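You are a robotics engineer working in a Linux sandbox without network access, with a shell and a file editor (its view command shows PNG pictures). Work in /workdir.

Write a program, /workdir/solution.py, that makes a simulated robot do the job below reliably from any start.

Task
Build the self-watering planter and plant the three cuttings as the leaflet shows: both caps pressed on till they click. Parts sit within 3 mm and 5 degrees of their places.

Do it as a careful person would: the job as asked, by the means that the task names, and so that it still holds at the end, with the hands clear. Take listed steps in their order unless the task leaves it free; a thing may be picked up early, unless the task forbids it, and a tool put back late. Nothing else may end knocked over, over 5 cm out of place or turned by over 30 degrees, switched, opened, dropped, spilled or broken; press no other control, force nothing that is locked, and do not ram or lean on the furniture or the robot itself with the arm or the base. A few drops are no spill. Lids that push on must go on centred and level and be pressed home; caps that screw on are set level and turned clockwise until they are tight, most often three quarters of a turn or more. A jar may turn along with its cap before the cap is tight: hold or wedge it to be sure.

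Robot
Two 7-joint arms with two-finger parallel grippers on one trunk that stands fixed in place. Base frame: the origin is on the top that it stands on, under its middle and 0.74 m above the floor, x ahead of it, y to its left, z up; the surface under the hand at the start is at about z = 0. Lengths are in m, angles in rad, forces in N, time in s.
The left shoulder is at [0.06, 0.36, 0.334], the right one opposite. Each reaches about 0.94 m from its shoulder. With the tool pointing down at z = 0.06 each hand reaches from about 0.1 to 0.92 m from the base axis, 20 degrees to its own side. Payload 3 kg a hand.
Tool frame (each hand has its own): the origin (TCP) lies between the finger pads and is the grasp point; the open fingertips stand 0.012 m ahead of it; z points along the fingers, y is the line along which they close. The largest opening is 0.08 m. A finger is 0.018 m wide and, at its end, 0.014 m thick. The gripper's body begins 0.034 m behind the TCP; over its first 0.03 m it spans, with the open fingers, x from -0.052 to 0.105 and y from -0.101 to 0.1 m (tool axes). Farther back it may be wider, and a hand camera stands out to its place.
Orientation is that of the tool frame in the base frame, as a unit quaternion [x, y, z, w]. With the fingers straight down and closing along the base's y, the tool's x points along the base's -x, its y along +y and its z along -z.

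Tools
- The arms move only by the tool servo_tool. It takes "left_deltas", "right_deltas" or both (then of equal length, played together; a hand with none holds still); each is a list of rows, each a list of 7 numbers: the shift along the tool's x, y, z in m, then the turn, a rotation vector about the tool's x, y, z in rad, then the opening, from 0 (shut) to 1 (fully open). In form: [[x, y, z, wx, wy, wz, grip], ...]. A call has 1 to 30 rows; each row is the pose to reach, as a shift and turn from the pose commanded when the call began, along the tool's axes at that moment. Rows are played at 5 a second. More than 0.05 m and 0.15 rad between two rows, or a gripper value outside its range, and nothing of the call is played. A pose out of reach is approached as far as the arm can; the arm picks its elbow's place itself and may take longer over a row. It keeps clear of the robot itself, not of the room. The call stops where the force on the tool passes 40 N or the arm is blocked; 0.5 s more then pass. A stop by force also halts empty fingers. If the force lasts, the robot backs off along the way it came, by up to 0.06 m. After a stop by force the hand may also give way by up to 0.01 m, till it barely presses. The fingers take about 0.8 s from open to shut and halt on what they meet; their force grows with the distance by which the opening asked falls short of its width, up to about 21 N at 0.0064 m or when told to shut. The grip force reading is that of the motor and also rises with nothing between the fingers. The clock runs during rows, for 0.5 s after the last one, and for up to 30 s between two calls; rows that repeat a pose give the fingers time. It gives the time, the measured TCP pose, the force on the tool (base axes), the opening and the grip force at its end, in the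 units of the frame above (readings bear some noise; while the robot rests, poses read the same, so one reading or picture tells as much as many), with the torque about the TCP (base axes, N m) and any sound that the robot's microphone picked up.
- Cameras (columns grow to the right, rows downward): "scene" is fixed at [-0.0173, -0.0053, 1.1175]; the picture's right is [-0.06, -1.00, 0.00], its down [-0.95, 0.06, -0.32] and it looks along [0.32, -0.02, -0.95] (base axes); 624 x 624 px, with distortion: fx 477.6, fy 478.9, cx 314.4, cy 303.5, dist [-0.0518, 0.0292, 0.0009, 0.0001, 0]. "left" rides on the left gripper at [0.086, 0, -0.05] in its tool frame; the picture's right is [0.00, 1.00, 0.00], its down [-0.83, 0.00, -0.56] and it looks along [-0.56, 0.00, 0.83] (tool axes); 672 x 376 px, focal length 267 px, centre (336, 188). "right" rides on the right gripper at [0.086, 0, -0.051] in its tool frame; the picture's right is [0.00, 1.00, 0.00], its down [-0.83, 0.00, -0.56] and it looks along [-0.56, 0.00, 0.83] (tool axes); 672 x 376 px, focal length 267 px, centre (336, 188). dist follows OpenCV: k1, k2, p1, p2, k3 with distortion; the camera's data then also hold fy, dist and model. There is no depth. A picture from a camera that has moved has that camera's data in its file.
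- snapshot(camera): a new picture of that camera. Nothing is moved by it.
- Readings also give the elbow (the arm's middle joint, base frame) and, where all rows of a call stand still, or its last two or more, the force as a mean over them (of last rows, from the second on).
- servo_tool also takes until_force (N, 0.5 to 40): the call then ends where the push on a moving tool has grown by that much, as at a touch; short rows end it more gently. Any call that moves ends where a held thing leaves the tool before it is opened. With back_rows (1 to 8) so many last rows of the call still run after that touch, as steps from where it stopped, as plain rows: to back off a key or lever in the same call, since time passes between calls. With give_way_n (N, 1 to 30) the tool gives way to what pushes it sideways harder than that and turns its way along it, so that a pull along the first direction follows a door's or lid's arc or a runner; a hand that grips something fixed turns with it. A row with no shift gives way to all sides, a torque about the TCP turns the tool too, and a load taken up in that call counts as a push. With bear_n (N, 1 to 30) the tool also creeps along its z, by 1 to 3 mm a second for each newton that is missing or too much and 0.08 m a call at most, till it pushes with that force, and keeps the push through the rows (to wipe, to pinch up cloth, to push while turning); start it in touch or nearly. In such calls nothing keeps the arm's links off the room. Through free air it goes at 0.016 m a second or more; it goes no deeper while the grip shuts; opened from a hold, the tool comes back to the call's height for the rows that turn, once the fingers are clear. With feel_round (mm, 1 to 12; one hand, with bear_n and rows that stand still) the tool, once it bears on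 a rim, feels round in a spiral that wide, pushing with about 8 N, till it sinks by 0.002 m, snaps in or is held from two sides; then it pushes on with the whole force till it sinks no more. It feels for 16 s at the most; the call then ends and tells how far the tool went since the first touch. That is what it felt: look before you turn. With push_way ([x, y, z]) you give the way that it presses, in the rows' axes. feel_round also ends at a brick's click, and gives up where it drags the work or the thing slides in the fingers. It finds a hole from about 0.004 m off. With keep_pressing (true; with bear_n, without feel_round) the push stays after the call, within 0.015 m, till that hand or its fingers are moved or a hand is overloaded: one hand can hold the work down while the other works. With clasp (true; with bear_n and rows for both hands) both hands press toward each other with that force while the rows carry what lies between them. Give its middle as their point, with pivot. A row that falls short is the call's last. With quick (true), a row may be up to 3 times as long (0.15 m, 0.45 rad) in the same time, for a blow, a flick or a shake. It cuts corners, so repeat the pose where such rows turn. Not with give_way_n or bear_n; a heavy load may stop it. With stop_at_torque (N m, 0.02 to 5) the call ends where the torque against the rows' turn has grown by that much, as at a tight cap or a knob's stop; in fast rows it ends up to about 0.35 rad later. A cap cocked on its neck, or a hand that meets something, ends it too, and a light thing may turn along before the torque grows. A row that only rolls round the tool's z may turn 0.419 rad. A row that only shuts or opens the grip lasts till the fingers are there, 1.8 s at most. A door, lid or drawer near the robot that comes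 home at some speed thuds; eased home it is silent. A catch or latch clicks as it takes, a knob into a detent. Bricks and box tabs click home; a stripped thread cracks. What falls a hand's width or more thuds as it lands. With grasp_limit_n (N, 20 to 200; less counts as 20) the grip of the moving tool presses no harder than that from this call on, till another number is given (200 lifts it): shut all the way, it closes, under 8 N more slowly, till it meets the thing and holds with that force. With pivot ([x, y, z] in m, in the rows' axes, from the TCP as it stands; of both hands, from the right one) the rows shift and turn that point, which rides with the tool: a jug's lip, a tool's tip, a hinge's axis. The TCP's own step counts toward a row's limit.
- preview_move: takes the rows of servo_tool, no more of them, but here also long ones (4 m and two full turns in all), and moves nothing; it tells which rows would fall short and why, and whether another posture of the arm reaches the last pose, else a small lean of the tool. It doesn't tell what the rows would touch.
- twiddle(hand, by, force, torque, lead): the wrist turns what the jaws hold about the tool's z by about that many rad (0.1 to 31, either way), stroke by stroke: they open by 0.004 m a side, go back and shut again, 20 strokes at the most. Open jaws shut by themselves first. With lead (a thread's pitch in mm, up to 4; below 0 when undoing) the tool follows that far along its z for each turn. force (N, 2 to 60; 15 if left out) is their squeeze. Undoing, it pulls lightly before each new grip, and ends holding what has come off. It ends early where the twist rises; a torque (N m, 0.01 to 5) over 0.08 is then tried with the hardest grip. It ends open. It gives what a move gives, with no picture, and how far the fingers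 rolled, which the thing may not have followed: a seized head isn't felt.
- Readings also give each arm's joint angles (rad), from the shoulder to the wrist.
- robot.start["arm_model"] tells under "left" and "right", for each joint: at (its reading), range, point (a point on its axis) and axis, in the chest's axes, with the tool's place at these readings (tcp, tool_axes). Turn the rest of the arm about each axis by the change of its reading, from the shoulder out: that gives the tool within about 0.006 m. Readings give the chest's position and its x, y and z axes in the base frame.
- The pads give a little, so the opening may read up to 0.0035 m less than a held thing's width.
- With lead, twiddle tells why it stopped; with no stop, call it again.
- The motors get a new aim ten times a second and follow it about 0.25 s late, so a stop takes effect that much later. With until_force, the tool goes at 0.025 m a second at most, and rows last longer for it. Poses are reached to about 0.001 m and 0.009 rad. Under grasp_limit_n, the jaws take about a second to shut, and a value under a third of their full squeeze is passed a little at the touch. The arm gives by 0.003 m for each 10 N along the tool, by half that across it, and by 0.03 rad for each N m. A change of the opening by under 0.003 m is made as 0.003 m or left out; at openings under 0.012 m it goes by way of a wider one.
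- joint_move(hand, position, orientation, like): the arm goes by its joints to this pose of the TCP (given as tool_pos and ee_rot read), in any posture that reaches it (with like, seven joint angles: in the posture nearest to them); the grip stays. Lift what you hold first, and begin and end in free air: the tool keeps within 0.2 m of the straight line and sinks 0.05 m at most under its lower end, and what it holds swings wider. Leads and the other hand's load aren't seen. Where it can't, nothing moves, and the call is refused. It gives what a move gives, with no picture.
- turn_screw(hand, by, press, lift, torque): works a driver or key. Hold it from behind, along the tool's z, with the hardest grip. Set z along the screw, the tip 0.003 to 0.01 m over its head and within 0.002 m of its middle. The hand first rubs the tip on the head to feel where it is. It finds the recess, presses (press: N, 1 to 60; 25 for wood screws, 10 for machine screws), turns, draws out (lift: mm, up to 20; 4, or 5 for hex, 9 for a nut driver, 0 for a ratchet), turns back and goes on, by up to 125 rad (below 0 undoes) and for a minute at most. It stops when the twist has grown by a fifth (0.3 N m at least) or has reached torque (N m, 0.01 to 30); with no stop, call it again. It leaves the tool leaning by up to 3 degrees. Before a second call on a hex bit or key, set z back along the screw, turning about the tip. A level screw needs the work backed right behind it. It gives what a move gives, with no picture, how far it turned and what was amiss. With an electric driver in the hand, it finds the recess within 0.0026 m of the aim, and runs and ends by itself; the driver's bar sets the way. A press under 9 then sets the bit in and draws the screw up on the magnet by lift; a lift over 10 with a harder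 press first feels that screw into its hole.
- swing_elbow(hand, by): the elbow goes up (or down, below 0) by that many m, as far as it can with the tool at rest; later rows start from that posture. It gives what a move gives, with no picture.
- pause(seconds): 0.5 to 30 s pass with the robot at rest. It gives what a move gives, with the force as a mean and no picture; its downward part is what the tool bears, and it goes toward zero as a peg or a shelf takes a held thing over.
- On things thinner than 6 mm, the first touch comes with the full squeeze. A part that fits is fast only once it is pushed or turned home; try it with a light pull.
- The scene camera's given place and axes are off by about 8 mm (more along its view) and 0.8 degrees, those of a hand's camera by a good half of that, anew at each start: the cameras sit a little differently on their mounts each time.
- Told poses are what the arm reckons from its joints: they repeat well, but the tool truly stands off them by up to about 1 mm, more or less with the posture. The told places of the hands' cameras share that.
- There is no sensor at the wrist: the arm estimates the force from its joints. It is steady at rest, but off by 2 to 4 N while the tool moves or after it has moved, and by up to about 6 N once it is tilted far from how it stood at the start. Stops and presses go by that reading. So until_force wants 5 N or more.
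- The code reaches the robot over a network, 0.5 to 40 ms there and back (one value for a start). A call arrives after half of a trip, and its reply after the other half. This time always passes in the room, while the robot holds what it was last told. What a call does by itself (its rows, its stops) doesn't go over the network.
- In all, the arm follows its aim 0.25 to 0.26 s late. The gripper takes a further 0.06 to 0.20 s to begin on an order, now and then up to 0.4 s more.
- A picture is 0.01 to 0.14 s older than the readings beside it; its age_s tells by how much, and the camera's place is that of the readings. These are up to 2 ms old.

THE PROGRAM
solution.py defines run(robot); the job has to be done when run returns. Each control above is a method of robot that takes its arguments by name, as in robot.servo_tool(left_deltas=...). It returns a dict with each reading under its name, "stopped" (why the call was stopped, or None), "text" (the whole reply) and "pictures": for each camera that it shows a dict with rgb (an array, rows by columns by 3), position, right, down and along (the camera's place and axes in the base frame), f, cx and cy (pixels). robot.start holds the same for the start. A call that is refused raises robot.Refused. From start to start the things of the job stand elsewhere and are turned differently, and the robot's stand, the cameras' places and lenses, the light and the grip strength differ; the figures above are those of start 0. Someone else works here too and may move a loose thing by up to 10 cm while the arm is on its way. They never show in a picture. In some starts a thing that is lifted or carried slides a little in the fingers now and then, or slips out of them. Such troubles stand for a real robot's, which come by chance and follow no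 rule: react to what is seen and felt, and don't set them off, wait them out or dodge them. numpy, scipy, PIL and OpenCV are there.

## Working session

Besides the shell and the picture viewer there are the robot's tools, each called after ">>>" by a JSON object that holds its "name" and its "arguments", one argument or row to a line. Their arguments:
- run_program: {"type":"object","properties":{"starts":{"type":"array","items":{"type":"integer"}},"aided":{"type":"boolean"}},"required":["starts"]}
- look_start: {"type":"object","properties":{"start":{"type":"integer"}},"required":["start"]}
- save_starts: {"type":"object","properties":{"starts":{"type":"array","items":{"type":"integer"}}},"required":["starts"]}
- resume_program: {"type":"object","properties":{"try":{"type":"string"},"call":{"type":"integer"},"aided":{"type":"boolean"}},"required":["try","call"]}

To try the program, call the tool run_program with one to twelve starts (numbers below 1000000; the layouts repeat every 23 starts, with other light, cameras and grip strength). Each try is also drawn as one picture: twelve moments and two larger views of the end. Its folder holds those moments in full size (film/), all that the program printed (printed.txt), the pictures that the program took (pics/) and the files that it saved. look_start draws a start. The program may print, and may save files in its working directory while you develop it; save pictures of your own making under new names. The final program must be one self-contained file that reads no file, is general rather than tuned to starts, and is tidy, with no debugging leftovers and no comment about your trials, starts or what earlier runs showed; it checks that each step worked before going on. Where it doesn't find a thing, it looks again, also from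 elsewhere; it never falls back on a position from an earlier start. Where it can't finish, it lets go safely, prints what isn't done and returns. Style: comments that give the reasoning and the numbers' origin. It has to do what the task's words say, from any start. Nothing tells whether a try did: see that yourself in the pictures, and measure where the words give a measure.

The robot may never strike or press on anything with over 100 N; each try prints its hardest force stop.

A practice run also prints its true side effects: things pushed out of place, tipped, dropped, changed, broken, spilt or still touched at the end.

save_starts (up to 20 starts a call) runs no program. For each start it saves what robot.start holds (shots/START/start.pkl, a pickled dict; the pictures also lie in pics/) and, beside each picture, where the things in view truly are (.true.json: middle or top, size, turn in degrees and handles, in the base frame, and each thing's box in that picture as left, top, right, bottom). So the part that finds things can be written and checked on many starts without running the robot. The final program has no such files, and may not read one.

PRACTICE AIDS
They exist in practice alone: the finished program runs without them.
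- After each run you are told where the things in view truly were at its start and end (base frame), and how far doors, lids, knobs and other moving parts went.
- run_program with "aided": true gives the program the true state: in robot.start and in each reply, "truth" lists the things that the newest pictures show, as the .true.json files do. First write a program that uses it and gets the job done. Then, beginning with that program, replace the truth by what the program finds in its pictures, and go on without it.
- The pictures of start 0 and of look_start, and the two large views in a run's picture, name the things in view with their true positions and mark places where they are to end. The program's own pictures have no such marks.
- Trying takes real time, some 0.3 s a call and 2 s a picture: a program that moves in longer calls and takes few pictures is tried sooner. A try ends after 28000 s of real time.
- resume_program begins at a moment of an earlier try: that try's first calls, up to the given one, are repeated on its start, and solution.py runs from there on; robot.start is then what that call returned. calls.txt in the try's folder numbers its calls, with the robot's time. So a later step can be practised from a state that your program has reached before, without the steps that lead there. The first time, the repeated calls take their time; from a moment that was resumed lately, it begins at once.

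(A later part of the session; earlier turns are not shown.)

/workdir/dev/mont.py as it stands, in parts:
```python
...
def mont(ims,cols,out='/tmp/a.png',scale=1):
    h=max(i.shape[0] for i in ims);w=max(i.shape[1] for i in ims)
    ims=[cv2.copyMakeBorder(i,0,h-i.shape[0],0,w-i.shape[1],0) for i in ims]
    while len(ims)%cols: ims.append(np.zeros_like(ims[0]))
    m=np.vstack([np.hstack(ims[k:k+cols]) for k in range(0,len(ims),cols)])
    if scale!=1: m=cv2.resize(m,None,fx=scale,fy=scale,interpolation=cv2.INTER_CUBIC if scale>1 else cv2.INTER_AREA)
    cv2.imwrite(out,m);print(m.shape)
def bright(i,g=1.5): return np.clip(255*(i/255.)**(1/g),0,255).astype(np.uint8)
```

```bash
cd /workdir && cat src/c_arm.py src/d_plan.py
```

```text
# ----------------------------------------------------------------------------- the arms

FULL_OPENING = 0.08
ROW_SHIFT, ROW_TURN, ROWS_PER_CALL = 0.048, 0.14, 30    # just inside servo_tool's limits


def hand_boxes(opening):
    """The hand as boxes in the tool frame (lows, highs): two fingertips, two finger roots, the
    body, the block on its back, the camera, its stalk and the handle on the wrist."""
    half = opening / 2 / MM
    boxes = np.array([
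        [-9, half, -7, 9, half + 14, 12], [-9, -half - 14, -7, 9, -half, 12],
        [-11, half + 8, -34, 11, half + 26, -7], [-11, -half - 26, -34, 11, -half - 8, -7],
        [-20, -101, -112, 20, 101, -34], [-52, -17, -82, -20, 17, -44],
        [73, -16, -83, 108, 16, -47], [20, -6, -98, 76, 6, -68],
        [-80, -80, -158, 0, 0, -110]]) * MM
    return boxes[:, :3], boxes[:, 3:]


class Arm:
    """One arm: a model of its joints, and moves of its tool to poses in the base frame."""

    # Radii of the balls that link_balls sets along the arm: shoulder (2), upper arm (2),
    # elbow (2), forearm (6), wrist (4).
    BALLS = np.array([65, 65, 60, 60, 60, 60, 60, 60, 45, 45, 50, 50, 55, 50, 50, 46]) * MM

    def __init__(self, robot, side):
        self.robot, self.side = robot, side
        model = robot.start["arm_model"][side]
        chest = pose_of(robot.start["chest position"], np.array(robot.start["chest axes"]).T)
        self.reference = np.array(model["at"])
        self.limits = np.array(model["range"])
        self.points = placed(chest, model["point"])
        self.axes = unit(np.array(model["axis"]) @ chest[:3, :3].T)
        self.crosses = np.cross(np.eye(3)[None], self.axes[:, None, :])
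        self.tool = chest @ pose_of(model["tcp"], Rotation.from_matrix(
            np.array(model["tool_axes"]).T).as_matrix())
        self.base = np.array([*self.points[0, :2], 0.0])
        self.read(robot.start)
        self.aim = self.pose            # the pose last commanded: rows count from it
        self.opening = FULL_OPENING     # the opening last asked for

    # -- model

    def forward(self, joints):
        """Tool poses, and the joints' points and axes, for rows of joint angles."""
        joints = np.atleast_2d(joints)
        rotation = np.tile(np.eye(3), (len(joints), 1, 1))
        shift = np.zeros((len(joints), 3))
        points, axes = [], []
        for j, cross in enumerate(self.crosses):
            points.append(rotation @ self.points[j] + shift)
            axes.append(rotation @ self.axes[j])
            angle = (joints[:, j] - self.reference[j])[:, None, None]
            rotation = rotation @ (np.eye(3) + np.sin(angle) * cross
                                   + (1 - np.cos(angle)) * (cross @ cross))
            shift = points[-1] - rotation @ self.points[j]
        poses = np.tile(np.eye(4), (len(joints), 1, 1))
        poses[:, :3, :3], poses[:, :3, 3] = rotation, shift
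        return poses @ self.tool, np.stack(points, 1), np.stack(axes, 1)

    def solve(self, poses, seeds, rounds=12):
        """Joint angles near the seeds that reach the poses, by damped least squares, and whether
        they do. The third joint, which swings the elbow out, stays as seeded."""
        poses = poses.reshape(-1, 4, 4)
        joints = np.array(np.broadcast_to(seeds, (len(poses), 7)), float)
        for _ in range(rounds):
            now, points, axes = self.forward(joints)
            twist = rotation_vector(poses[:, :3, :3] @ now[:, :3, :3].transpose(0, 2, 1))
            error = np.hstack([poses[:, :3, 3] - now[:, :3, 3], 0.3 * twist])
            slope = np.concatenate([np.cross(axes, now[:, None, :3, 3] - points), 0.3 * axes], 2)
            slope[:, 2] = 0
            normal = slope.transpose(0, 2, 1) @ slope + 1e-4 * np.eye(6)
            step = (slope @ np.linalg.solve(normal, error[..., None]))[..., 0]
            joints += step * 0.6 / np.maximum(np.abs(step).max(1, keepdims=True), 0.6)
            joints[:, :6] = joints[:, :6].clip(self.limits[:6, 0], self.limits[:6, 1])
        return joints, np.linalg.norm(error, axis=1) < 0.001

    def posture(self, poses, swing=0.0):
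        """Elbow-up joint angles for the poses, the third joint at swing, and whether they reach."""
        poses = poses.reshape(-1, 4, 4)
        wrist = poses[:, :3, 3] - 0.2 * poses[:, :3, 2] - self.base
        sign = np.sign(self.axes[0, 2])     # the two arms count their turns in opposite senses
        bearing = np.arctan2(wrist[:, 1], wrist[:, 0])
        seeds = np.tile([0, 0, swing, 2.2, 0, 1.3, 0], (len(poses), 1))
        seeds[:, 0] = sign * bearing - swing
        seeds[:, 6] = sign * (bearing - np.arctan2(-poses[:, 0, 1], poses[:, 1, 1]))
        joints, reached = self.solve(poses, seeds, rounds=20)
        middle = self.limits[6].mean()
        joints[:, 6] = middle + wrapped(joints[:, 6] - middle)
        return joints, reached

    def slack(self, joints):
        """How far each joint is from the nearer end of its range."""
        return np.minimum(joints - self.limits[:, 0], self.limits[:, 1] - joints)

    def link_balls(self, joints):
        """Tool poses, and the middles of the balls (see BALLS) that stand for the links."""
        poses, points, axes = self.forward(joints)
        shoulder, upper, elbow, wrist, last = (points[:, j] for j in (1, 2, 3, 4, 6))
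        along = axes[:, 4] * np.sign(np.sum(axes[:, 4] * (wrist - elbow), 1, keepdims=True))
        finger_way = poses[:, :3, 2]
        return poses, np.stack([
            shoulder + 0.07 * axes[:, 1], shoulder - 0.07 * axes[:, 1],
            0.6 * shoulder + 0.4 * upper, 0.3 * shoulder + 0.7 * upper,
            elbow + 0.055 * axes[:, 3], elbow - 0.055 * axes[:, 3],
            wrist - 0.31 * along, wrist - 0.22 * along,
            wrist - 0.11 * along + 0.07 * axes[:, 5], wrist - 0.11 * along - 0.07 * axes[:, 5],
            wrist + 0.075 * axes[:, 5], wrist - 0.075 * axes[:, 5],
            wrist, last - 0.04 * finger_way, last + 0.01 * finger_way, last + 0.055 * finger_way,
        ], 1)

    # -- moves

    def read(self, reply):
        rotation = Rotation.from_quat(reply[f"{self.side}_ee_rot"]).as_matrix()
        self.pose = pose_of(reply[f"{self.side}_tool_pos"], rotation)
        self.joints = np.array(reply[f"{self.side}_joint angles"])
        self.force = np.array(reply[f"{self.side}_force"])
        self.width = reply[f"{self.side}_gripper_width"]
        self.reply = reply

    def rows(self, poses):
        back = inverse(self.aim)
        steps = [back @ pose for pose in poses]
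        grip = self.opening / FULL_OPENING
        return {f"{self.side}_deltas": [
            [*s[:3, 3].tolist(), *rotation_vector(s[:3, :3]).tolist(), grip] for s in steps]}

    def play(self, poses, **options):
        """One call of servo_tool. Returns why it ended early, or None."""
        self.read(self.robot.servo_tool(**self.rows(poses), **options))
        stopped = self.reply["stopped"]
        if not stopped and "out of reach" in self.reply["text"]:
            stopped = "out of reach"
        strayed = np.linalg.norm(self.pose[:3, 3] - poses[-1][:3, 3]) > 0.004
        self.aim = self.pose if stopped or strayed or "bear_n" in options else poses[-1]
        return stopped

    def follow(self, poses, pace=1.0, **options):
        """Through the poses, at this share of the top speed, easing in and out so that what is
        held does not turn in the pads. Returns why it ended early, or None."""
        knots = [self.aim, *poses]
        lengths = [max(np.linalg.norm(b[:3, 3] - a[:3, 3]) / ROW_SHIFT,
                       np.linalg.norm(rotation_vector(a[:3, :3].T @ b[:3, :3])) / ROW_TURN, 1e-9)
                   for a, b in zip(knots, knots[1:])]
        marks = np.r_[0, np.cumsum(lengths)] / pace
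        # Long ways are cut into equal calls, each with half-speed first and last rows.
        calls = int(np.ceil(marks[-1] / (ROWS_PER_CALL - 2)))
        for call in range(calls):
            count = int(np.ceil(marks[-1] / calls)) + 1
            steps = np.r_[0.5, np.ones(count - 2), 0.5]
            shares = (call + np.cumsum(steps) / steps.sum()) / calls
            places = np.interp(shares * marks[-1], marks, np.arange(len(knots)))
            whole = np.minimum(places.astype(int), len(knots) - 2)
            stopped = self.play([between(knots[k], knots[k + 1], place - k)
                                 for k, place in zip(whole, places)], **options)
            if stopped:
                return stopped
        return None

    def move(self, *poses, pace=1.0, **options):
        """As follow, for ways that should be free: any early end is trouble."""
        stopped = self.follow(poses, pace, **options)
        if stopped:
            raise Trouble(f"the {self.side} hand was stopped: {stopped}")

    def can_follow(self, poses):
        return "fall short" not in self.robot.preview_move(**self.rows(poses))["text"]

    def take_posture(self, joints):
        """Keeps the tool's pose and brings the arm into this posture. False if it cannot."""
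        try:
            self.read(self.robot.joint_move(
                hand=self.side, position=self.aim[:3, 3].tolist(), like=joints.tolist(),
                orientation=Rotation.from_matrix(self.aim[:3, :3]).as_quat().tolist()))
        except self.robot.Refused:
            return False
        self.aim = self.pose
        return not self.reply["stopped"]

    def set_opening(self, opening):
        """The fingers take up to 0.6 s to begin and 0.8 s for their whole way: 7 rows."""
        self.opening = float(np.clip(opening, 0, FULL_OPENING))
        self.play([self.aim] * 7)


# ----------------------------------------------------------------------------- planning

# The least gaps and the gaps that are liked (m), for the columns of Planner.gaps: the nine boxes
# of the hand and the arm's links against the room, then the robot against itself.
LEAST_GAPS = np.array([1, 1, 2, 2, 4, 4, 4, 4, 4, 10, 4]) * MM
LIKED_GAPS = np.array([6, 6, 10, 10, 16, 16, 20, 16, 20, 40, 25]) * MM
# The same for how far each joint stays from the ends of its range. Near those of the wrist the
# controller swings the elbow far out, so they are given a wide berth.
LEAST_SLACK = np.array([0.1, 0.1, 0.1, 0.03, 0.2, 0.12, 0.2])
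LIKED_SLACK = np.array([0.4, 0.4, 0.4, 0.2, 0.8, 0.4, 0.7])
SELF_MARGIN = 0.02      # what the controller keeps between the robot's own parts
PITCHES = np.array([0, 12, -12, 24, -24, 36, 48, 60, 72, 84]) * DEG
YAWS = np.arange(24) * 15 * DEG


def fixed_balls(arms):
    """Balls (x, y, z, radius) for the arms' feet and columns and for the camera post."""
    column = [[0, 0, z, radius] for z, radius in (
        (0.02, 0.078), (0.06, 0.072), (0.1, 0.066), (0.14, 0.062), (0.18, 0.06), (0.22, 0.06),
        (0.26, 0.06))] + [[x, y, 0.03, 0.06] for x in (-0.04, -0.1) for y in (-0.04, 0.04)]
    balls = [np.array(column) + [*arm.base, SELF_MARGIN] for arm in arms]
    bracket = [[0, 0, 0.01, 0.05], [0, 0, 0.06, 0.04]] + [
        [x, 0, 0.11, 0.03] for x in (-0.08, -0.04, 0, 0.02, 0.045)]
    pole = [[-0.15 * (z - 0.05), 0, z, 0.03 + SELF_MARGIN] for z in np.arange(0.15, 0.95, 0.04)]
    return np.vstack([*balls, bracket, pole])


def box_gaps(boxes, points, radii=0.0):
    """The distance from each box to the nearest of the points (or balls)."""
    lows, highs = boxes
    outside = np.maximum(np.maximum(lows[:, None] - points, points - highs[:, None]), 0)
    return (np.linalg.norm(outside, axis=2) - radii).min(1)


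class Way:
    """A checked way for one hand: from a gate in free air to a pose among the things."""

    def __init__(self, arm, poses, joints, cost):
        self.arm, self.cost = arm, cost
        self.gate, self.above, self.goal = poses
        self.gate_joints = joints


class Planner:
    """Knows what stands where, and finds grips and ways that touch nothing else."""

    def __init__(self, arms):
        self.arms = arms
        self.things = []
        self.fixed = fixed_balls(arms)
        # Until the table's edges are seen, the arms stay about where they start.
        self.fence = np.array([[-0.45, -0.62], [0.85, 0.75]])
        # An arm at rest holds its hand high over its foot, above all that the other does.
        self.rest = {arm: arm.posture(tool_pose(arm.base + [0.3, 0, 0.72]))[0][0] for arm in arms}

    def other(self, arm):
        return self.arms[1 - self.arms.index(arm)]

    def room(self, without=()):
        """A search tree of points on all things but these."""
        skins = [placed(t.pose, t.shape.skin) for t in self.things if t not in without]
        return cKDTree(np.vstack([[[0, 0, -1]], *skins]))

    @staticmethod
    def hand_gaps(poses, opening, room):
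        boxes = lows, highs = hand_boxes(opening)
        gaps = (poses[:, None, 2, 3] + poses[:, 2, :3] @ (lows + highs).T / 2
                - np.abs(poses[:, 2, :3]) @ (highs - lows).T / 2)           # over the table
        # All of the hand lies within 0.14 m of this point; gaps over 0.04 m are of no interest.
        hearts = poses[:, :3, 3] - 0.07 * poses[:, :3, 2]
        for k, near in enumerate(room.query_ball_point(hearts, 0.17)):
            if near:
                local = (room.data[near] - poses[k, :3, 3]) @ poses[k, :3, :3]
                gaps[k] = np.minimum(gaps[k], box_gaps(boxes, local))
        return gaps

    def gaps(self, arm, joints, opening, room, other_joints=None):
        """For each posture, the gaps that LEAST_GAPS lists."""
        poses, balls = arm.link_balls(joints)
        other = self.other(arm)
        other_pose, other_balls = other.link_balls(
            self.rest[other] if other_joints is None else other_joints)
        other_hand = placed(other_pose[0], [[0, y, -0.06] for y in (-0.06, 0, 0.06)]
                            + [[0.07, 0, -0.06], [0, 0, -0.02]])
        robot = np.vstack([self.fixed, np.c_[other_balls[0], Arm.BALLS + SELF_MARGIN],
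                           np.c_[other_hand, np.full(5, 0.06 + SELF_MARGIN)]])
        links, radii = balls[:, 4:], Arm.BALLS[4:]      # from the elbow on
        to_things = room.query(links, distance_upper_bound=0.15)[0]
        to_fence = np.minimum(links[..., :2] - self.fence[0], self.fence[1] - links[..., :2]).min(2)
        link_gap = (np.minimum(np.minimum(to_things, to_fence), links[..., 2]) - radii).min(1)
        self_gap = (np.linalg.norm(links[:, :, None] - robot[:, :3], axis=3)
                    - robot[:, 3] - radii[:, None]).min((1, 2))
        boxes = hand_boxes(opening)
        for k, pose in enumerate(poses):
            near = np.vstack([robot, np.c_[balls[k, :4], Arm.BALLS[:4] + SELF_MARGIN]])
            local = (near[:, :3] - pose[:3, 3]) @ pose[:3, :3]
            self_gap[k] = min(self_gap[k], box_gaps(boxes, local, near[:, 3]).min())
        return np.c_[self.hand_gaps(poses, opening, room), link_gap, self_gap]

    def load_gaps(self, poses, load, room):
        """The gap between what the hand holds (points in the tool frame) and all else."""
        points = load @ poses[:, :3, :3].transpose(0, 2, 1) + poses[:, None, :3, 3]
        to_robot = (np.linalg.norm(points[:, :, None] - self.fixed[:, :3], axis=3)
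                    - self.fixed[:, 3] + SELF_MARGIN).min(2)
        to_things = room.query(points, distance_upper_bound=0.1)[0]
        return np.minimum(np.minimum(to_robot, to_things), points[..., 2]).min(1)

    # -- ways in to a pose

    def ways(self, arm, goals, lift, back, opening, room):
        """For each goal pose the best Way or None. A way comes in along the fingers by back,
        then straight down by lift."""
        ways = [None] * len(goals)
        free = (self.hand_gaps(goals, opening, room) > LEAST_GAPS[:9]).all(1)
        for swing in (0, 0.5, -0.5, 1.0, -1.0):
            todo = np.array([k for k in np.flatnonzero(free) if ways[k] is None], int)
            if not len(todo):
                break
            joints, good = arm.posture(goals[todo], swing)
            above = moved(goals[todo], lift * UP)
            gate = above @ pose_of([0, 0, -back])
            steps = [moved(goals[todo], height * UP)
                     for height in np.linspace(0, lift, int(lift / 0.03) + 2)]
            steps += [above @ pose_of([0, 0, -back / 2]), gate] if back else []
            worst = np.full((len(todo), len(LEAST_GAPS)), np.inf)
            slack = np.full((len(todo), 7), np.inf)
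            for poses in steps:
                live = np.flatnonzero(good)
                if not len(live):
                    break
                joints[live], good[live] = arm.solve(poses[live], joints[live], rounds=6)
                slack[live] = np.minimum(slack[live], arm.slack(joints[live]))
                good &= (slack > LEAST_SLACK).all(1)
                live = np.flatnonzero(good)
                if len(live):
                    worst[live] = np.minimum(worst[live], self.gaps(arm, joints[live], opening, room))
                    good &= (worst > LEAST_GAPS).all(1)
            # Each gap or joint that is tighter than liked costs up to 1.
            cost = (((1 - worst / LIKED_GAPS).clip(0, 1) ** 2).sum(1) + 0.5 * abs(swing)
                    + ((1 - slack / LIKED_SLACK).clip(0, 1) ** 2).sum(1)
                    + (0.9 - joints[:, 3]).clip(0)                  # an arm stretched out
                    + 0.02 * np.abs(joints[:, 6] - arm.joints[6]))  # a long turn of the wrist
            for k in np.flatnonzero(good):
                ways[todo[k]] = Way(arm, (gate[k], above[k], goals[todo[k]]), joints[k].copy(), cost[k])
        return ways

    # -- travel through free air

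    def route(self, arm, goal, load=None, held=()):
        """Postures from where the arm is to the goal posture, with nothing in the way; or None.
        The straight way in the joints is tried first, then ways over raised postures."""
        room, start = self.room(held), arm.joints
        other = self.other(arm).joints

        def least_gap(joints):
            gaps = self.gaps(arm, joints, arm.opening, room, other).min(1)
            if load is None:
                return gaps
            return np.minimum(gaps, self.load_gaps(arm.forward(joints)[0], load, room))

        def line(a, b):
            return np.linspace(a, b, int(np.abs(b - a).max() / 0.04) + 2)

        # Near the ends the gap may be as small as it is there; 6 cm on it has to be 25 mm.
        ends = arm.forward([start, goal])[0][:, :3, 3]
        end_gaps = least_gap(np.array([start, goal])) - 0.002
        known = {}

        def is_free(a, b):
            key = (a.tobytes(), b.tobytes())
            if key not in known:
                joints = line(a, b)
                away = np.linalg.norm(arm.forward(joints)[0][:, None, :3, 3] - ends, axis=2)
                wanted = (np.minimum(end_gaps, 0.025) + (away - 0.03).clip(0) * 0.3).min(1)
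                known[key] = bool((least_gap(joints) >= np.minimum(wanted, 0.025)).all())
            return known[key]

        def raised(joints):
            pose = arm.forward(joints)[0][0]
            outward = (pose[:3, 3] - arm.base) * [1, 1, 0]
            # Higher up the arm is at ease from 0.36 to 0.62 m out from its foot.
            easing = unit(outward) * np.clip(np.linalg.norm(outward), 0.36, 0.62) - outward
            poses = [moved(pose, rise * UP + share * easing)
                     for rise, share in ((0.06, 0), (0.12, 0), (0.1, 1), (0.2, 0.5), (0.3, 1))]
            found, good = arm.solve(np.array(poses), joints, rounds=15)
            return [joints] + [q for q, ok in zip(found, good)
                               if ok and (arm.slack(q) > LEAST_SLACK / 2).all()]

        ups, downs = raised(start), raised(goal)
        pairs = sorted(((i, j) for i in range(len(ups)) for j in range(len(downs))), key=sum)
        middles = arm.posture(np.array([tool_pose(arm.base + [x, y, z]) for x, y, z in (
            (0.4, 0, 0.45), (0.35, -np.sign(arm.base[1]) * 0.25, 0.5), (0.32, 0, 0.65))]))[0]
        for middle in [None, *middles]:
            for i, j in pairs:
                stops = [start, ups[i], *([] if middle is None else [middle.copy()]), downs[j], goal]
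                if middle is not None:
                    stops[2][6] = (ups[i][6] + downs[j][6]) / 2
                legs = [(a, b) for a, b in zip(stops, stops[1:]) if a is not b]
                if all(is_free(a, b) for a, b in legs):
                    return np.vstack([line(a, b)[1:] for a, b in legs])
        return None
```

```bash
cd /workdir && cat dev/vis0.py && cat dev/m1.py && cat dev/load.py dev/mont.py tab.py && cat py && ls runs/*/ | head -150
```

```text
import numpy as np, cv2, pickle
from scipy.spatial.transform import Rotation as Rot
from scipy.ndimage import gaussian_filter1d
from scipy.optimize import least_squares
class View:
    def __init__(s,fn):
        d=pickle.load(open(fn,'rb'));p=d['pic'];s.d=d;s.rgb=p['rgb'];s.img=s.rgb.astype(np.float32)
        s.R0=Rot.from_matrix(np.array([p['right'],p['down'],p['along']]).T).as_matrix();s.t0=np.array(p['position']);s.f=p['f'];s.c=np.array([p['cx'],p['cy']])-.5
        s.set(np.zeros(6))
    def set(s,c): s.R=s.R0@Rot.from_rotvec(c[3:6]).as_matrix();s.t=s.t0+s.R0@c[:3]
    def proj(s,X):
        Y=(X-s.t)@s.R;return s.f*Y[...,:2]/Y[...,2:]+s.c
    def back(s,u,z):
        d=s.R@np.r_[(np.array(u)-s.c)/s.f,1];return s.t+d*(z-s.t[2])/d[2]
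def find(v,u,n,L,pol):
    ss=np.arange(-L-2,L+2.01,.5);t=n[:,::-1]*[1,-1]
    pr=0
    for k in (-.7,0,.7):
        P=(u[:,None]+ss[None,:,None]*n[:,None]+k*t[:,None]).astype(np.float32)
        pr=pr+cv2.remap(v.img,P[...,0],P[...,1],cv2.INTER_LINEAR,borderMode=cv2.BORDER_REPLICATE)/3
    g=gaussian_filter1d(pr,1.4,axis=1,order=1)*2
    m=np.where(pol[:,None]==0,np.linalg.norm(g,axis=2),np.maximum(0,-pol[:,None]*g.sum(2)/1.73))
    pk=(m>=np.roll(m,1,1))&(m>=np.roll(m,-1,1))&(abs(ss)<=L)
    k=np.argmax(m*pk*np.exp(-.5*(ss/L)**2),1).clip(1,len(ss)-2);i=np.arange(len(u))
    a,b,c=m[i,k-1],m[i,k],m[i,k+1]
    off=ss[k]+.25*(a-c)/np.minimum(a-2*b+c,-1e-6)
    ok=pk[i,k]&(b>3)&(u[:,0]>3)&(u[:,0]<668)&(u[:,1]>3)&(u[:,1]<265)
    return off,ok
def circ(c,r,n=32):
    a=np.arange(n)*2*np.pi/n;d=np.c_[np.cos(a),np.sin(a),0*a];return np.array(c)+r*d,d
def seg(a,b,nrm,n=20):
    return np.linspace(a,b,n),np.tile(nrm,(n,1))
def fit(views,model,x0,setcam,Ls=(6,4,3,2,2),prior=None):
    """model(x)-> pts, outward in-plane normals, polarity, group id"""
    x=np.array(x0,float)
    for L in Ls:
        setcam(x);X,N,pol,gid=model(x);obs=[]
        for v in views:
            u=v.proj(X);T=np.cross([0,0,1],N);t=v.proj(X+1e-4*T)-u;n=t[:,::-1]*[1,-1];n/=np.linalg.norm(n,axis=1)[:,None]
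            n*=np.sign(((v.proj(X+1e-4*N)-u)*n).sum(1))[:,None]
            off,ok=find(v,u,n,L,pol);obs.append((ok,n[ok],(u+off[:,None]*n)[ok]))
        def res(x):
            setcam(x);X=model(x)[0]
            r=np.concatenate([((v.proj(X[ok])-w)*n).sum(1) for v,(ok,n,w) in zip(views,obs)])
            return r if prior is None else np.r_[r,prior(x)]
        o=least_squares(res,x,loss='cauchy',f_scale=L/8,x_scale=.001,max_nfev=25);x=o.x
    r=res(x);print('n',len(r),'median',np.median(abs(r)).round(3))
    return x
def draw(v,X,sc=3,box=None):
    im=cv2.resize(np.clip(255*(v.rgb[...,::-1]/255.)**.8,0,255).astype(np.uint8),None,fx=sc,fy=sc,interpolation=cv2.INTER_CUBIC)
    for u in (v.proj(X)+.5)*sc-.5: cv2.circle(im,tuple(int(round(a)) for a in u),1,(0,0,255),-1)
    return im if box is None else im[box[1]*sc:box[3]*sc,box[0]*sc:box[2]*sc]
def place(X,N,pose):
    R=Rot.from_rotvec([0,0,pose[2]]).as_matrix();return X@R.T+[pose[0],pose[1],0],N@R.T
from vis0 import *
from mont import *
import glob
np.set_printoptions(suppress=True,precision=2,linewidth=160)
D='runs/007_start8/'
def tm(x):
    g=x[9:];P=[];
    for k in range(3):
        P+=[(*circ([g[k],g[3],g[4]],g[5]),1),(*circ([g[k],g[3],g[4]],g[6]),-1)]
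    P+=[(*circ(g[7:10],g[10]),1),(*circ(g[7:10],g[11]),-1)]
    X,N=place(np.vstack([p[0] for p in P]),np.vstack([p[1] for p in P]),x[6:9])
    return X,N,np.concatenate([[p[2]]*len(p[0]) for p in P]),None
g0=[-.117,-.024,.068,-.008,.02,.011,.0065,.147,-.029,.012,.018,.0125]
cal={}
for side in 'LR':
    V=[View(f) for f in sorted(glob.glob(D+side+'_tr*.pkl'))]
    def sc(x):
        for v in V:v.set(x[:6])
    x0=np.r_[np.zeros(6),.295,0,-np.pi/2,g0]
    # start with the sizes tied, then free them
    x=fit(V,tm,x0,sc,Ls=(10,8,6,4),prior=lambda x:np.r_[(x[6:9]-x0[6:9])*1e4,(x[[14,15,19,20]]-x0[[14,15,19,20]])*1e5])
    x=fit(V,tm,x,sc,Ls=(3,2,2,2),prior=lambda x:(x[6:9]-x0[6:9])*1e5)
    print(side,x[:6]*1000,x[9:]*1000);cal[side]=x[:6]
    sc(x);mont([draw(v,tm(x)[0],3,(130,110,530,240)) for v in V[-3:]],1,f'/tmp/{side}.png')
pickle.dump(cal,open('dev/cal8.pkl','wb'))
import glob,pickle,sys,os,time
for _f in sorted(glob.glob('/workdir/src/*.py')): exec(compile(open(_f).read(),_f,'exec'))
np.set_printoptions(suppress=True,precision=2,linewidth=170)
import cv2,numpy as np,sys
def mont(ims,cols,out='/tmp/a.png',scale=1):
    h=max(i.shape[0] for i in ims);w=max(i.shape[1] for i in ims)
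    ims=[cv2.copyMakeBorder(i,0,h-i.shape[0],0,w-i.shape[1],0) for i in ims]
    while len(ims)%cols: ims.append(np.zeros_like(ims[0]))
    m=np.vstack([np.hstack(ims[k:k+cols]) for k in range(0,len(ims),cols)])
    if scale!=1: m=cv2.resize(m,None,fx=scale,fy=scale,interpolation=cv2.INTER_CUBIC if scale>1 else cv2.INTER_AREA)
    cv2.imwrite(out,m);print(m.shape)
def bright(i,g=1.5): return np.clip(255*(i/255.)**(1/g),0,255).astype(np.uint8)
import json,pickle,glob,numpy as np
def things(s):
    out=[]
    for c in ('scene','left','right'):
        for t in json.load(open(f'shots/{s}/pics/000_{c}.true.json'))['things']:
            if not any(o['name']==t['name'] and o.get('centre')==t.get('centre') for o in out): out.append(t)
    return out
if __name__=='__main__':
  names={}
  for s in list(range(26))+[46,47]:
    T=things(s)
    for t in T: names.setdefault(t['name'],[]).append((s,t))
  for n,L in names.items():
    print('==',n,len(L),{tuple(t['size']) for s,t in L},{t['tilt'] for s,t in L},{tuple(t['foot_top_z']) for s,t in L}, {k for s,t in L for k in t})
    print('  '+' '.join(f"{s}:({t['centre'][0]*1000:.0f},{t['centre'][1]*1000:.0f},{t['yaw']:.0f}{'T' if t['tilt'] else ''})" for s,t in L if s<26))
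#!/bin/bash
PYTHONPATH=$PYTHONPATH:/workdir/dev exec python3 "$@"
runs/002_start1/:
pics

runs/004_start0/:
calls.txt
deck_obl.pkl
deck_obl.png
deck_top.pkl
deck_top.png
film
film.png
leaf0.pkl
leaf0.png
leaf1.pkl
leaf1.png
leaf2.pkl
leaf2.png
leaf3.pkl
leaf3.png
leaf4.pkl
leaf4.png
leaf5.pkl
leaf5.png
pics
printed.txt
solution.py
trough_obl.pkl
trough_obl.png
trough_top.pkl
trough_top.png

runs/005_start0/:
calls.txt
film
film.png
hand0.pkl
hand0.png
hand0_r.pkl
hand1.pkl
hand1.png
hand1_r.pkl
hand2.pkl
hand2.png
hand2_r.pkl
hand3.pkl
hand3.png
hand3_r.pkl
hand4.pkl
hand4.png
hand4_r.pkl
hand5.pkl
hand5.png
hand5_r.pkl
hand6.pkl
hand6.png
open.pkl
open.png
pics
printed.txt
shut.pkl
shut.png
solution.py

runs/006_start2/:
arch_held.pkl
arch_held.png
arch_pre.pkl
arch_pre.png
arch_side0.pkl
arch_side0.png
arch_side0_h.pkl
arch_side1.pkl
arch_side1.png
arch_side1_h.pkl
calls.txt
cutting_held.pkl
cutting_held.png
cutting_pre.pkl
cutting_pre.png
cutting_side0.pkl
cutting_side0.png
cutting_side0_h.pkl
cutting_side1.pkl
cutting_side1.png
cutting_side1_h.pkl
cutting_side2.pkl
cutting_side2.png
cutting_side2_h.pkl
filler_held.pkl
filler_held.png
filler_pre.pkl
filler_pre.png
filler_side0.pkl
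filler_side0.png
filler_side0_h.pkl
filler_under.pkl
filler_under.png
filler_under_h.pkl
film
film.png
float_held.pkl
float_held.png
float_pre.pkl
float_pre.png
float_side0.pkl
float_side0.png
float_side0_h.pkl
gcap_held.pkl
gcap_held.png
gcap_pre.pkl
gcap_pre.png
gcap_side0.pkl
gcap_side0.png
gcap_side0_h.pkl
gcap_side1.pkl
gcap_side1.png
gcap_side1_h.pkl
gcap_side2.pkl
gcap_side2.png
gcap_side2_h.pkl
gcap_under.pkl
gcap_under.png
gcap_under_h.pkl
pics
pot_held.pkl
pot_held.png
pot_pre.pkl
pot_pre.png
pot_side0.pkl
pot_side0.png
pot_side0_h.pkl
pot_under.pkl
pot_under.png
pot_under_h.pkl
printed.txt
solution.py
tube_held.pkl
tube_held.png
tube_pre.pkl
tube_pre.png
tube_side0.pkl
tube_side0.png
tube_side0_h.pkl
tube_under.pkl
tube_under.png
tube_under_h.pkl
wick_held.pkl
wick_held.png
wick_pre.pkl
wick_pre.png
```

View /workdir/start0/pics/000_scene.png

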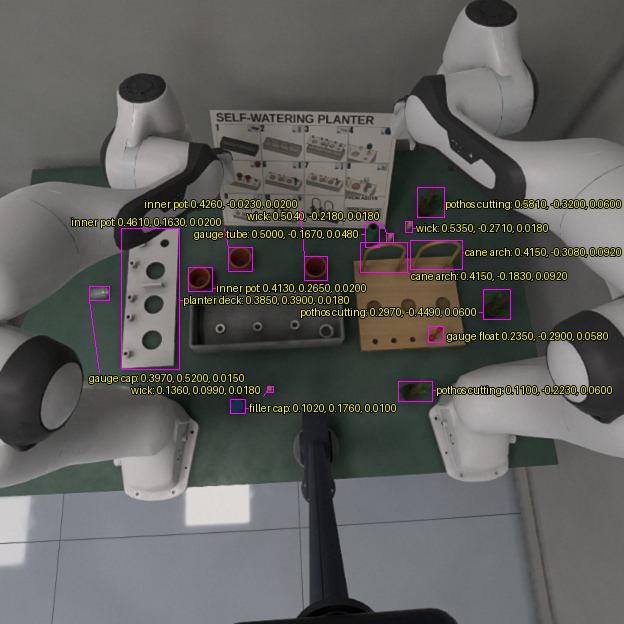

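```bash
cd /workdir && ./py -c "
from mont import *
ims=[cv2.imread(f'runs/004_start0/leaf{k}.png') for k in range(6)]
mont([bright(i) for i in ims],2,'/tmp/a.png',1.2)
" && ./py tab.py | cut -c1-900
```

```text
(1354, 1613, 3)
== planter deck 28 {(0.36, 0.125, 0.036)} {0} {(0.0, 0.036)} {'tilt', 'centre', 'yaw', 'size', 'foot_top_z', 'box', 'name'}
  0:(385,390,0) 1:(372,606,75) 2:(400,496,0) 3:(370,185,-2) 4:(330,459,-178) 5:(395,382,-1) 6:(322,405,-1) 7:(379,400,4) 8:(471,332,177) 9:(267,208,5) 10:(296,505,171) 11:(420,405,2) 12:(543,412,72) 13:(316,409,7) 14:(323,431,-10) 15:(483,95,-172) 16:(417,424,-178) 17:(478,175,4) 18:(493,285,177) 19:(523,326,-179) 20:(343,468,2) 21:(398,198,2) 22:(368,509,-1) 23:(385,390,0) 24:(372,606,75) 25:(400,496,0)
== wick 72 {(0.012, 0.012, 0.036)} {0, 40, 90} {(-0.002, 0.035), (0.0, 0.036), (-0.002, 0.013), (0.005, 0.041)} {'tilt', 'centre', 'yaw', 'size', 'foot_top_z', 'box', 'name'}
  0:(535,-271,-102) 0:(136,99,10) 0:(504,-218,-107) 1:(412,-324,98) 1:(154,-206,-5) 2:(132,-57,-101) 2:(539,-87,0) 2:(70,-228,77) 3:(459,-273,166) 3:(432,-141,103) 3:(157,-269,-14) 4:(518,-34,6) 4:(506,-90,-116) 4:(112,-235,138) 5:(395,17,106) 5:(181,147,-123) 5:(94,-215,-93) 6:(462,-2,-134) 6:(127,-231,-133) 6:(227,-393,75) 7:(145,-268,121) 8:(178,-315,18) 8:(472,-217,141) 9:(74,-91,-134) 9:(455,-544,55) 9:(101,-242,147) 10:(138,-114,-28) 10:(305,-299,81) 10:(486,-40,157) 11:(335,-448,-128) 11:(431,-25,76) 11:(400,-425,79) 12:(494,-190,94) 12:(511,-145,81) 12:(256,-195,103T) 13:(137,114,-69) 13:(189,-76,165) 13:(118,-246,-86) 14:(603,-277,158) 15:(441,-369,106) 15:(172,-424,84) 16:(134,103,107) 16:(388,-403,123) 16:(168,78,-36) 17:(495,-199,-27) 17:(528,-172,89) 18:(534,-333,56) 18:(154,-504,-170) 18:(190,-259,75) 19:(384,-504,26) 19:(186,-468,157) 19:(189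,-9,-52) 20:(127,135,107) 20:(1
== inner pot 82 {(0.056, 0.056, 0.04)} {0} {(0.0, 0.04)} {'tilt', 'centre', 'yaw', 'size', 'foot_top_z', 'box', 'name'}
  0:(413,265,162) 0:(461,163,-11) 0:(426,-23,39) 1:(412,361,152) 1:(451,249,153) 1:(402,158,-93) 2:(414,262,30) 2:(422,380,-178) 2:(489,81,-166) 3:(167,59,-14) 3:(443,-43,143) 3:(113,-129,-88) 4:(427,172,-59) 4:(412,322,-114) 4:(441,-2,10) 5:(115,176,-54) 5:(486,-4,147) 6:(167,227,21) 6:(435,65,71) 6:(419,208,44) 7:(488,137,20) 7:(488,11,-14) 7:(408,-15,176) 8:(416,120,-2) 8:(178,-53,-179) 8:(428,-155,-87) 9:(429,45,109) 9:(434,-54,-18) 9:(380,-207,85) 10:(411,363,9) 10:(436,253,113) 11:(175,42,-42) 11:(425,52,12) 11:(499,-85,171) 12:(413,135,47) 12:(449,44,-97) 12:(133,-33,-47) 13:(417,272,60) 13:(459,142,-114) 13:(471,7,131) 14:(455,263,178) 14:(416,124,-166) 14:(466,31,-51) 15:(453,-43,106) 15:(242,39,30) 15:(472,-299,166) 16:(423,244,128) 16:(503,-112,158) 16:(490,60,135) 17:(138,0,-128) 17:(420,-162,-7) 17:(110,-160,-131) 18:(404,132,87) 18:(455,29,50) 18:(443,-88,55) 19:(169,73,-12
== pothos cutting 80 {(0.074, 0.04, 0.12)} {0} {(0.0, 0.12), (0.005, 0.125)} {'tilt', 'centre', 'yaw', 'size', 'foot_top_z', 'box', 'name'}
  0:(297,-449,-25) 0:(110,-223,83) 0:(581,-320,-90) 1:(282,-336,37) 1:(73,104,121) 1:(123,-37,-175) 2:(128,163,-4) 2:(321,-146,-5) 2:(534,-259,145) 3:(445,-642,14) 3:(509,-451,-9) 4:(529,-255,-166) 4:(117,90,156) 4:(480,-334,173) 5:(497,-102,-60) 5:(358,-420,-168) 5:(526,-319,-129) 6:(171,56,156) 6:(180,-81,-84) 6:(548,-354,30) 7:(318,-153,-22) 7:(96,-147,-2) 7:(248,-376,114) 8:(504,-385,-121) 8:(321,-346,-5) 8:(276,-528,-169) 9:(449,-445,91) 9:(323,-624,-57) 10:(453,108,175) 10:(163,98,-27) 10:(539,-292,-4) 11:(57,-211,-64) 11:(584,-313,101) 11:(322,-330,10) 12:(513,-381,-124) 12:(442,-117,-61) 12:(310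,-491,133) 13:(321,-161,-20) 13:(87,-149,136) 13:(520,-189,87) 14:(524,-218,-110) 14:(416,-64,-179) 15:(230,-740,-142) 15:(122,-644,59) 15:(501,-728,10) 16:(507,-367,-110) 16:(566,-237,99) 16:(338,-461,163) 17:(537,-500,146) 17:(327,-635,171) 17:(485,-327,29) 18:(114,-144,-138) 18:(321,-34
== gauge tube 26 {(0.028, 0.028, 0.095)} {0} {(0.0, 0.095)} {'tilt', 'centre', 'yaw', 'size', 'foot_top_z', 'box', 'name'}
  0:(500,-167,111) 1:(522,-38,-124) 2:(98,42,172) 3:(201,-135,-95) 4:(119,-109,-178) 5:(275,-382,-100) 6:(173,-411,65) 7:(504,-219,123) 8:(86,-183,-6) 10:(428,50,154) 11:(505,-230,-138) 12:(153,-248,-10) 13:(304,-416,53) 14:(425,-385,71) 15:(129,-508,40) 16:(151,-231,-94) 18:(330,-520,-32) 19:(116,-486,122) 20:(56,-159,121) 21:(92,-210,-108) 22:(69,-111,-108) 23:(500,-167,111) 24:(522,-38,-124) 25:(98,42,172)
== gauge float 27 {(0.014, 0.014, 0.105)} {0} {(0.005, 0.11)} {'tilt', 'centre', 'yaw', 'size', 'foot_top_z', 'box', 'name'}
  0:(235,-290,-90) 1:(235,-190,-90) 2:(235,-190,-90) 4:(235,-290,-90) 5:(235,-290,-90) 6:(235,-290,-90) 7:(227,-279,-92) 8:(235,-390,-90) 9:(185,-490,-90) 10:(197,-181,-92) 11:(235,-290,-90) 12:(235,-390,-90) 13:(235,-290,-90) 14:(241,-277,-90) 15:(256,-586,-86) 16:(225,-275,-90) 17:(235,-490,-90) 18:(235,-390,-90) 19:(240,-382,-91) 20:(235,-190,-90) 21:(249,-487,-87) 22:(237,-210,-90) 23:(235,-290,-90) 24:(235,-190,-90) 25:(235,-190,-90)
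== cane arch 56 {(0.1, 0.008, 0.175)} {0} {(0.005, 0.18)} {'tilt', 'centre', 'yaw', 'size', 'foot_top_z', 'box', 'name'}
  0:(415,-183,-90) 0:(415,-308,-90) 1:(415,-83,-90) 1:(415,-208,-90) 2:(415,-82,-90) 2:(415,-207,-90) 3:(415,-382,-90) 3:(415,-507,-90) 4:(415,-183,-90) 4:(415,-308,-90) 5:(415,-182,-90) 5:(415,-307,-90) 6:(415,-182,-90) 6:(415,-307,-90) 7:(411,-178,-92) 7:(407,-303,-92) 8:(415,-282,-90) 8:(415,-407,-90) 9:(365,-382,-90) 9:(365,-507,-90) 10:(380,-80,-92) 10:(376,-205,-92) 11:(415,-183,-90) 11:(415,-308,-90) 12:(415,-283,-90) 12:(415,-408,-90) 13:(415,-182,-90) 13:(415,-307,-90) 14:(421,-169,-90) 14:(421,-294,-90) 15:(429,-467,-86) 15:(437,-591,-86) 16:(406,-169,-90) 16:(405,-294,-90) 17:(415,-382,-90) 17:(415,-507,-90) 18:(415,-282,-90) 18:(415,-407,-90) 19:(421,-277,-91) 19:(420,-402,-91) 20:(415,-83,-90) 20:(415,-208,-90) 21:(423,-370,-87) 21:(430,-495,-87) 22:(417,-103,-90) 22:(417,-228,-90) 23:(415,-183,-90) 23:(415,-308,-90) 24:(415,-83,-90) 24:(415,-208,-90) 25:(415,-83,-90) 25:(41
== filler cap 23 {(0.032, 0.032, 0.02)} {0} {(0.0, 0.02)} {'tilt', 'centre', 'yaw', 'size', 'foot_top_z', 'box', 'name'}
  0:(102,176,-109) 2:(339,637,-70) 3:(282,373,20) 4:(96,238,150) 7:(147,100,-101) 8:(187,187,-135) 9:(201,336,166) 10:(150,670,90) 11:(411,257,14) 12:(201,420,136) 13:(335,572,-152) 14:(284,630,-115) 15:(244,326,179) 16:(203,406,5) 17:(409,291,36) 18:(160,434,169) 19:(68,142,-124) 20:(328,582,28) 21:(113,196,134) 22:(377,681,25) 23:(102,176,-109) 25:(339,637,-70)
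== gauge cap 25 {(0.03, 0.03, 0.038)} {90} {(0.0, 0.03)} {'tilt', 'centre', 'yaw', 'size', 'foot_top_z', 'box', 'name'}
  0:(397,520,97T) 1:(113,641,63T) 2:(190,631,144T) 3:(507,305,-46T) 4:(358,584,128T) 5:(435,175,-147T) 6:(325,618,-125T) 7:(421,562,-108T) 9:(282,336,128T) 10:(372,640,-134T) 11:(324,558,155T) 12:(188,124,59T) 13:(75,171,-71T) 14:(193,591,-20T) 15:(134,124,111T) 16:(152,239,122T) 17:(136,168,60T) 18:(337,401,-161T) 19:(265,420,165T) 20:(210,590,-133T) 21:(280,391,112T) 22:(318,724,105T) 24:(113,641,63T)
== leaflet 16 {(0.42, 0.193, 0.265)} {0} {(0.0, 0.265)} {'tilt', 'centre', 'yaw', 'size', 'foot_top_z', 'box', 'name'}
  1:(660,148,-90) 3:(639,-195,-92) 5:(663,49,-90) 6:(634,20,-97) 7:(654,57,-90) 8:(665,-30,-91) 9:(599,-188,-89) 10:(651,123,-93) 14:(647,73,-90) 17:(661,-176,-89) 21:(638,-119,-90) 23:(650,-8,-95) 24:(660,148,-90) 25:(652,174,-88)
== planter trough 3 {(0.36, 0.125, 0.06)} {0} {(0.0, 0.06)} {'tilt', 'centre', 'yaw', 'size', 'foot_top_z', 'box', 'name'}
  1:(295,200,-90) 14:(295,100,-90)
== parts board 10 {(0.25, 0.23, 0.03)} {0} {(0.0, 0.03)} {'tilt', 'centre', 'yaw', 'size', 'foot_top_z', 'box', 'name'}
  3:(330,-445,-90) 5:(330,-245,-90) 7:(324,-237,-92) 8:(330,-345,-90) 9:(280,-445,-90) 14:(336,-232,-90) 15:(348,-535,-86) 17:(330,-445,-90) 24:(330,-145,-90)
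```

View /tmp/a.png

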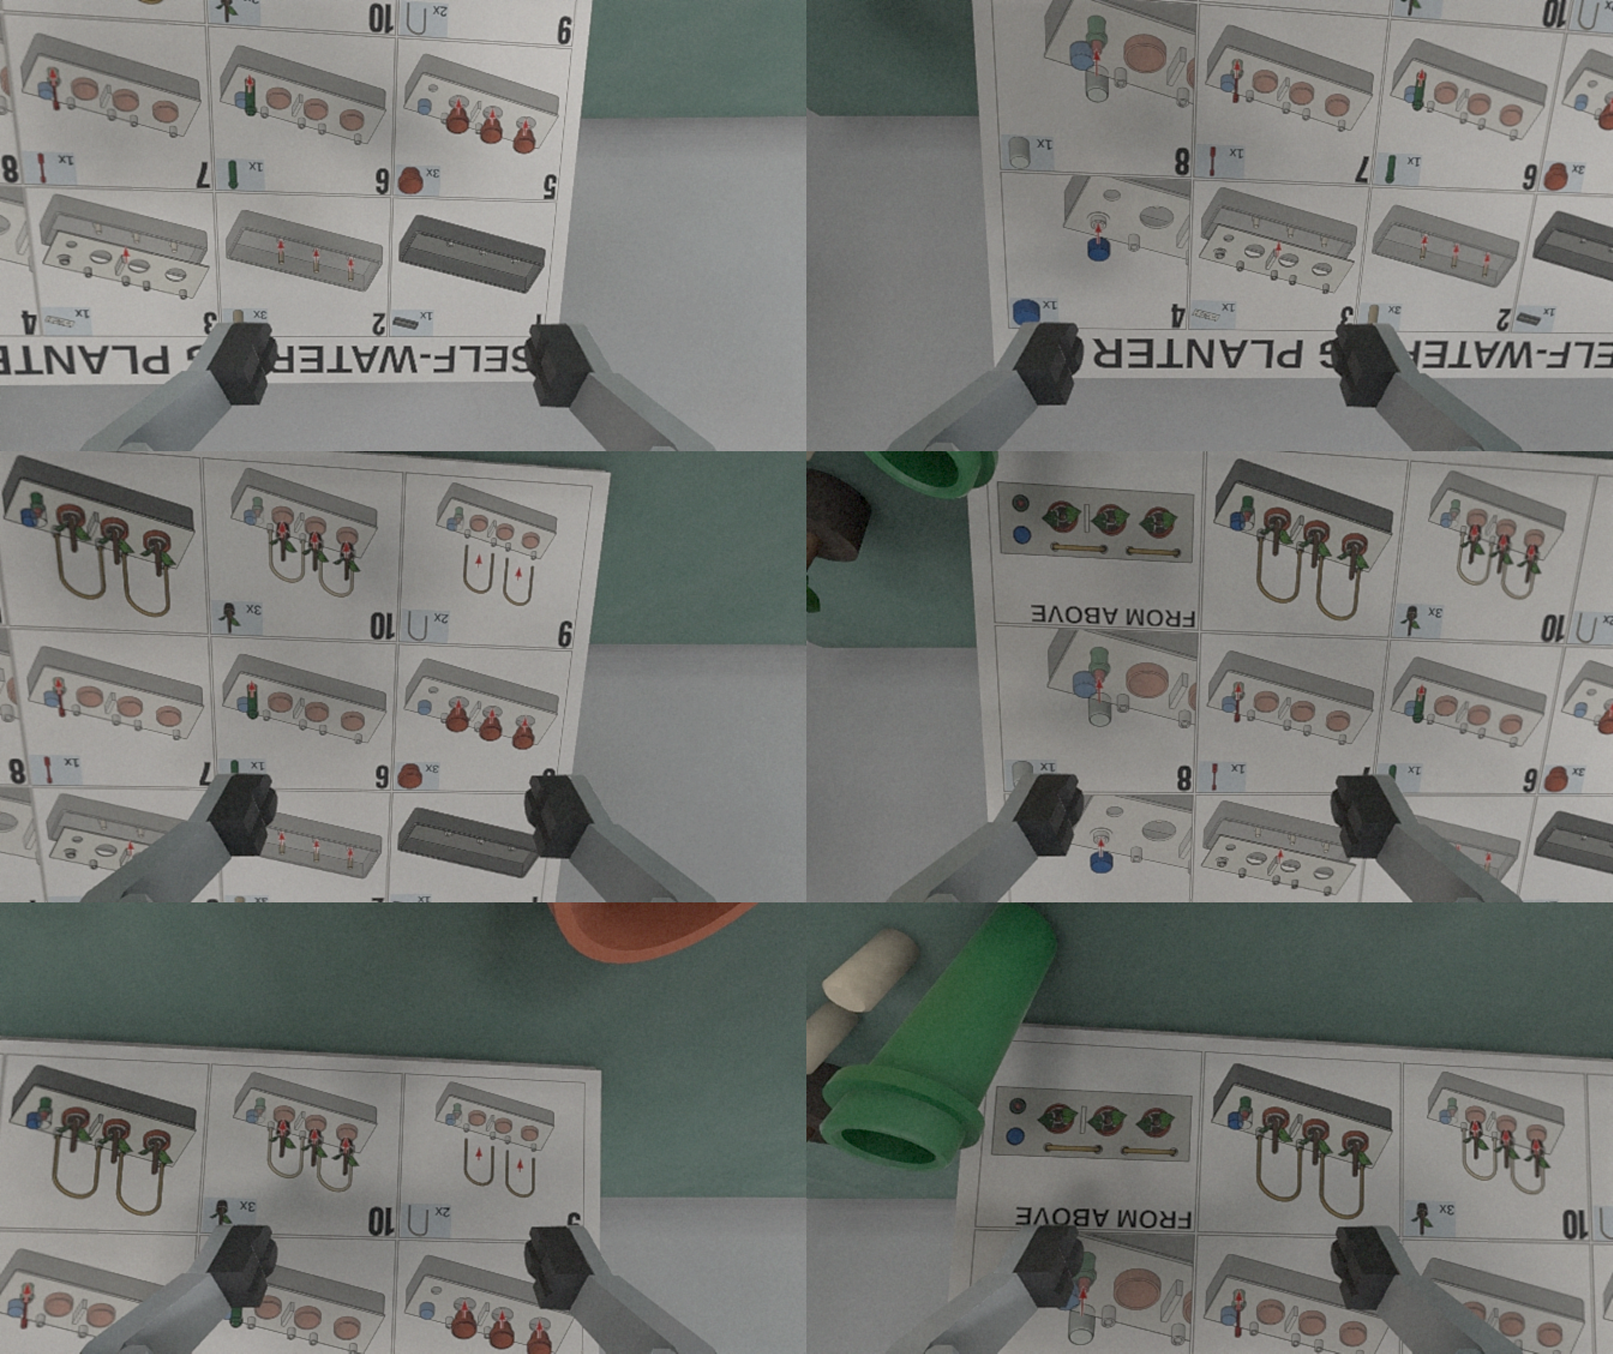

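```bash
cd /workdir && ./py -c "
from mont import *
a=cv2.imread('runs/004_start0/leaf3.png')[10:110,150:340];b=cv2.imread('runs/004_start0/leaf5.png')[135:235,145:335]
c=cv2.imread('runs/004_start0/leaf3.png')[0:140,330:520]
mont([cv2.rotate(bright(i,1.9),cv2.ROTATE_180) for i in (a,b,c)],2,'/tmp/a.png',4)
ims=[bright(cv2.imread(f'runs/006_start2/{n}.png')) for n in ['cutting_held','cutting_side2','float_held','float_side0','gcap_pre','gcap_side1','gcap_under','filler_under','pot_under','tube_under','wick_pre','tube_held']]
mont(ims,3,'/tmp/b.png',0.9)
"
```

```text
(1120, 1520, 3)
(1354, 1814, 3)
```

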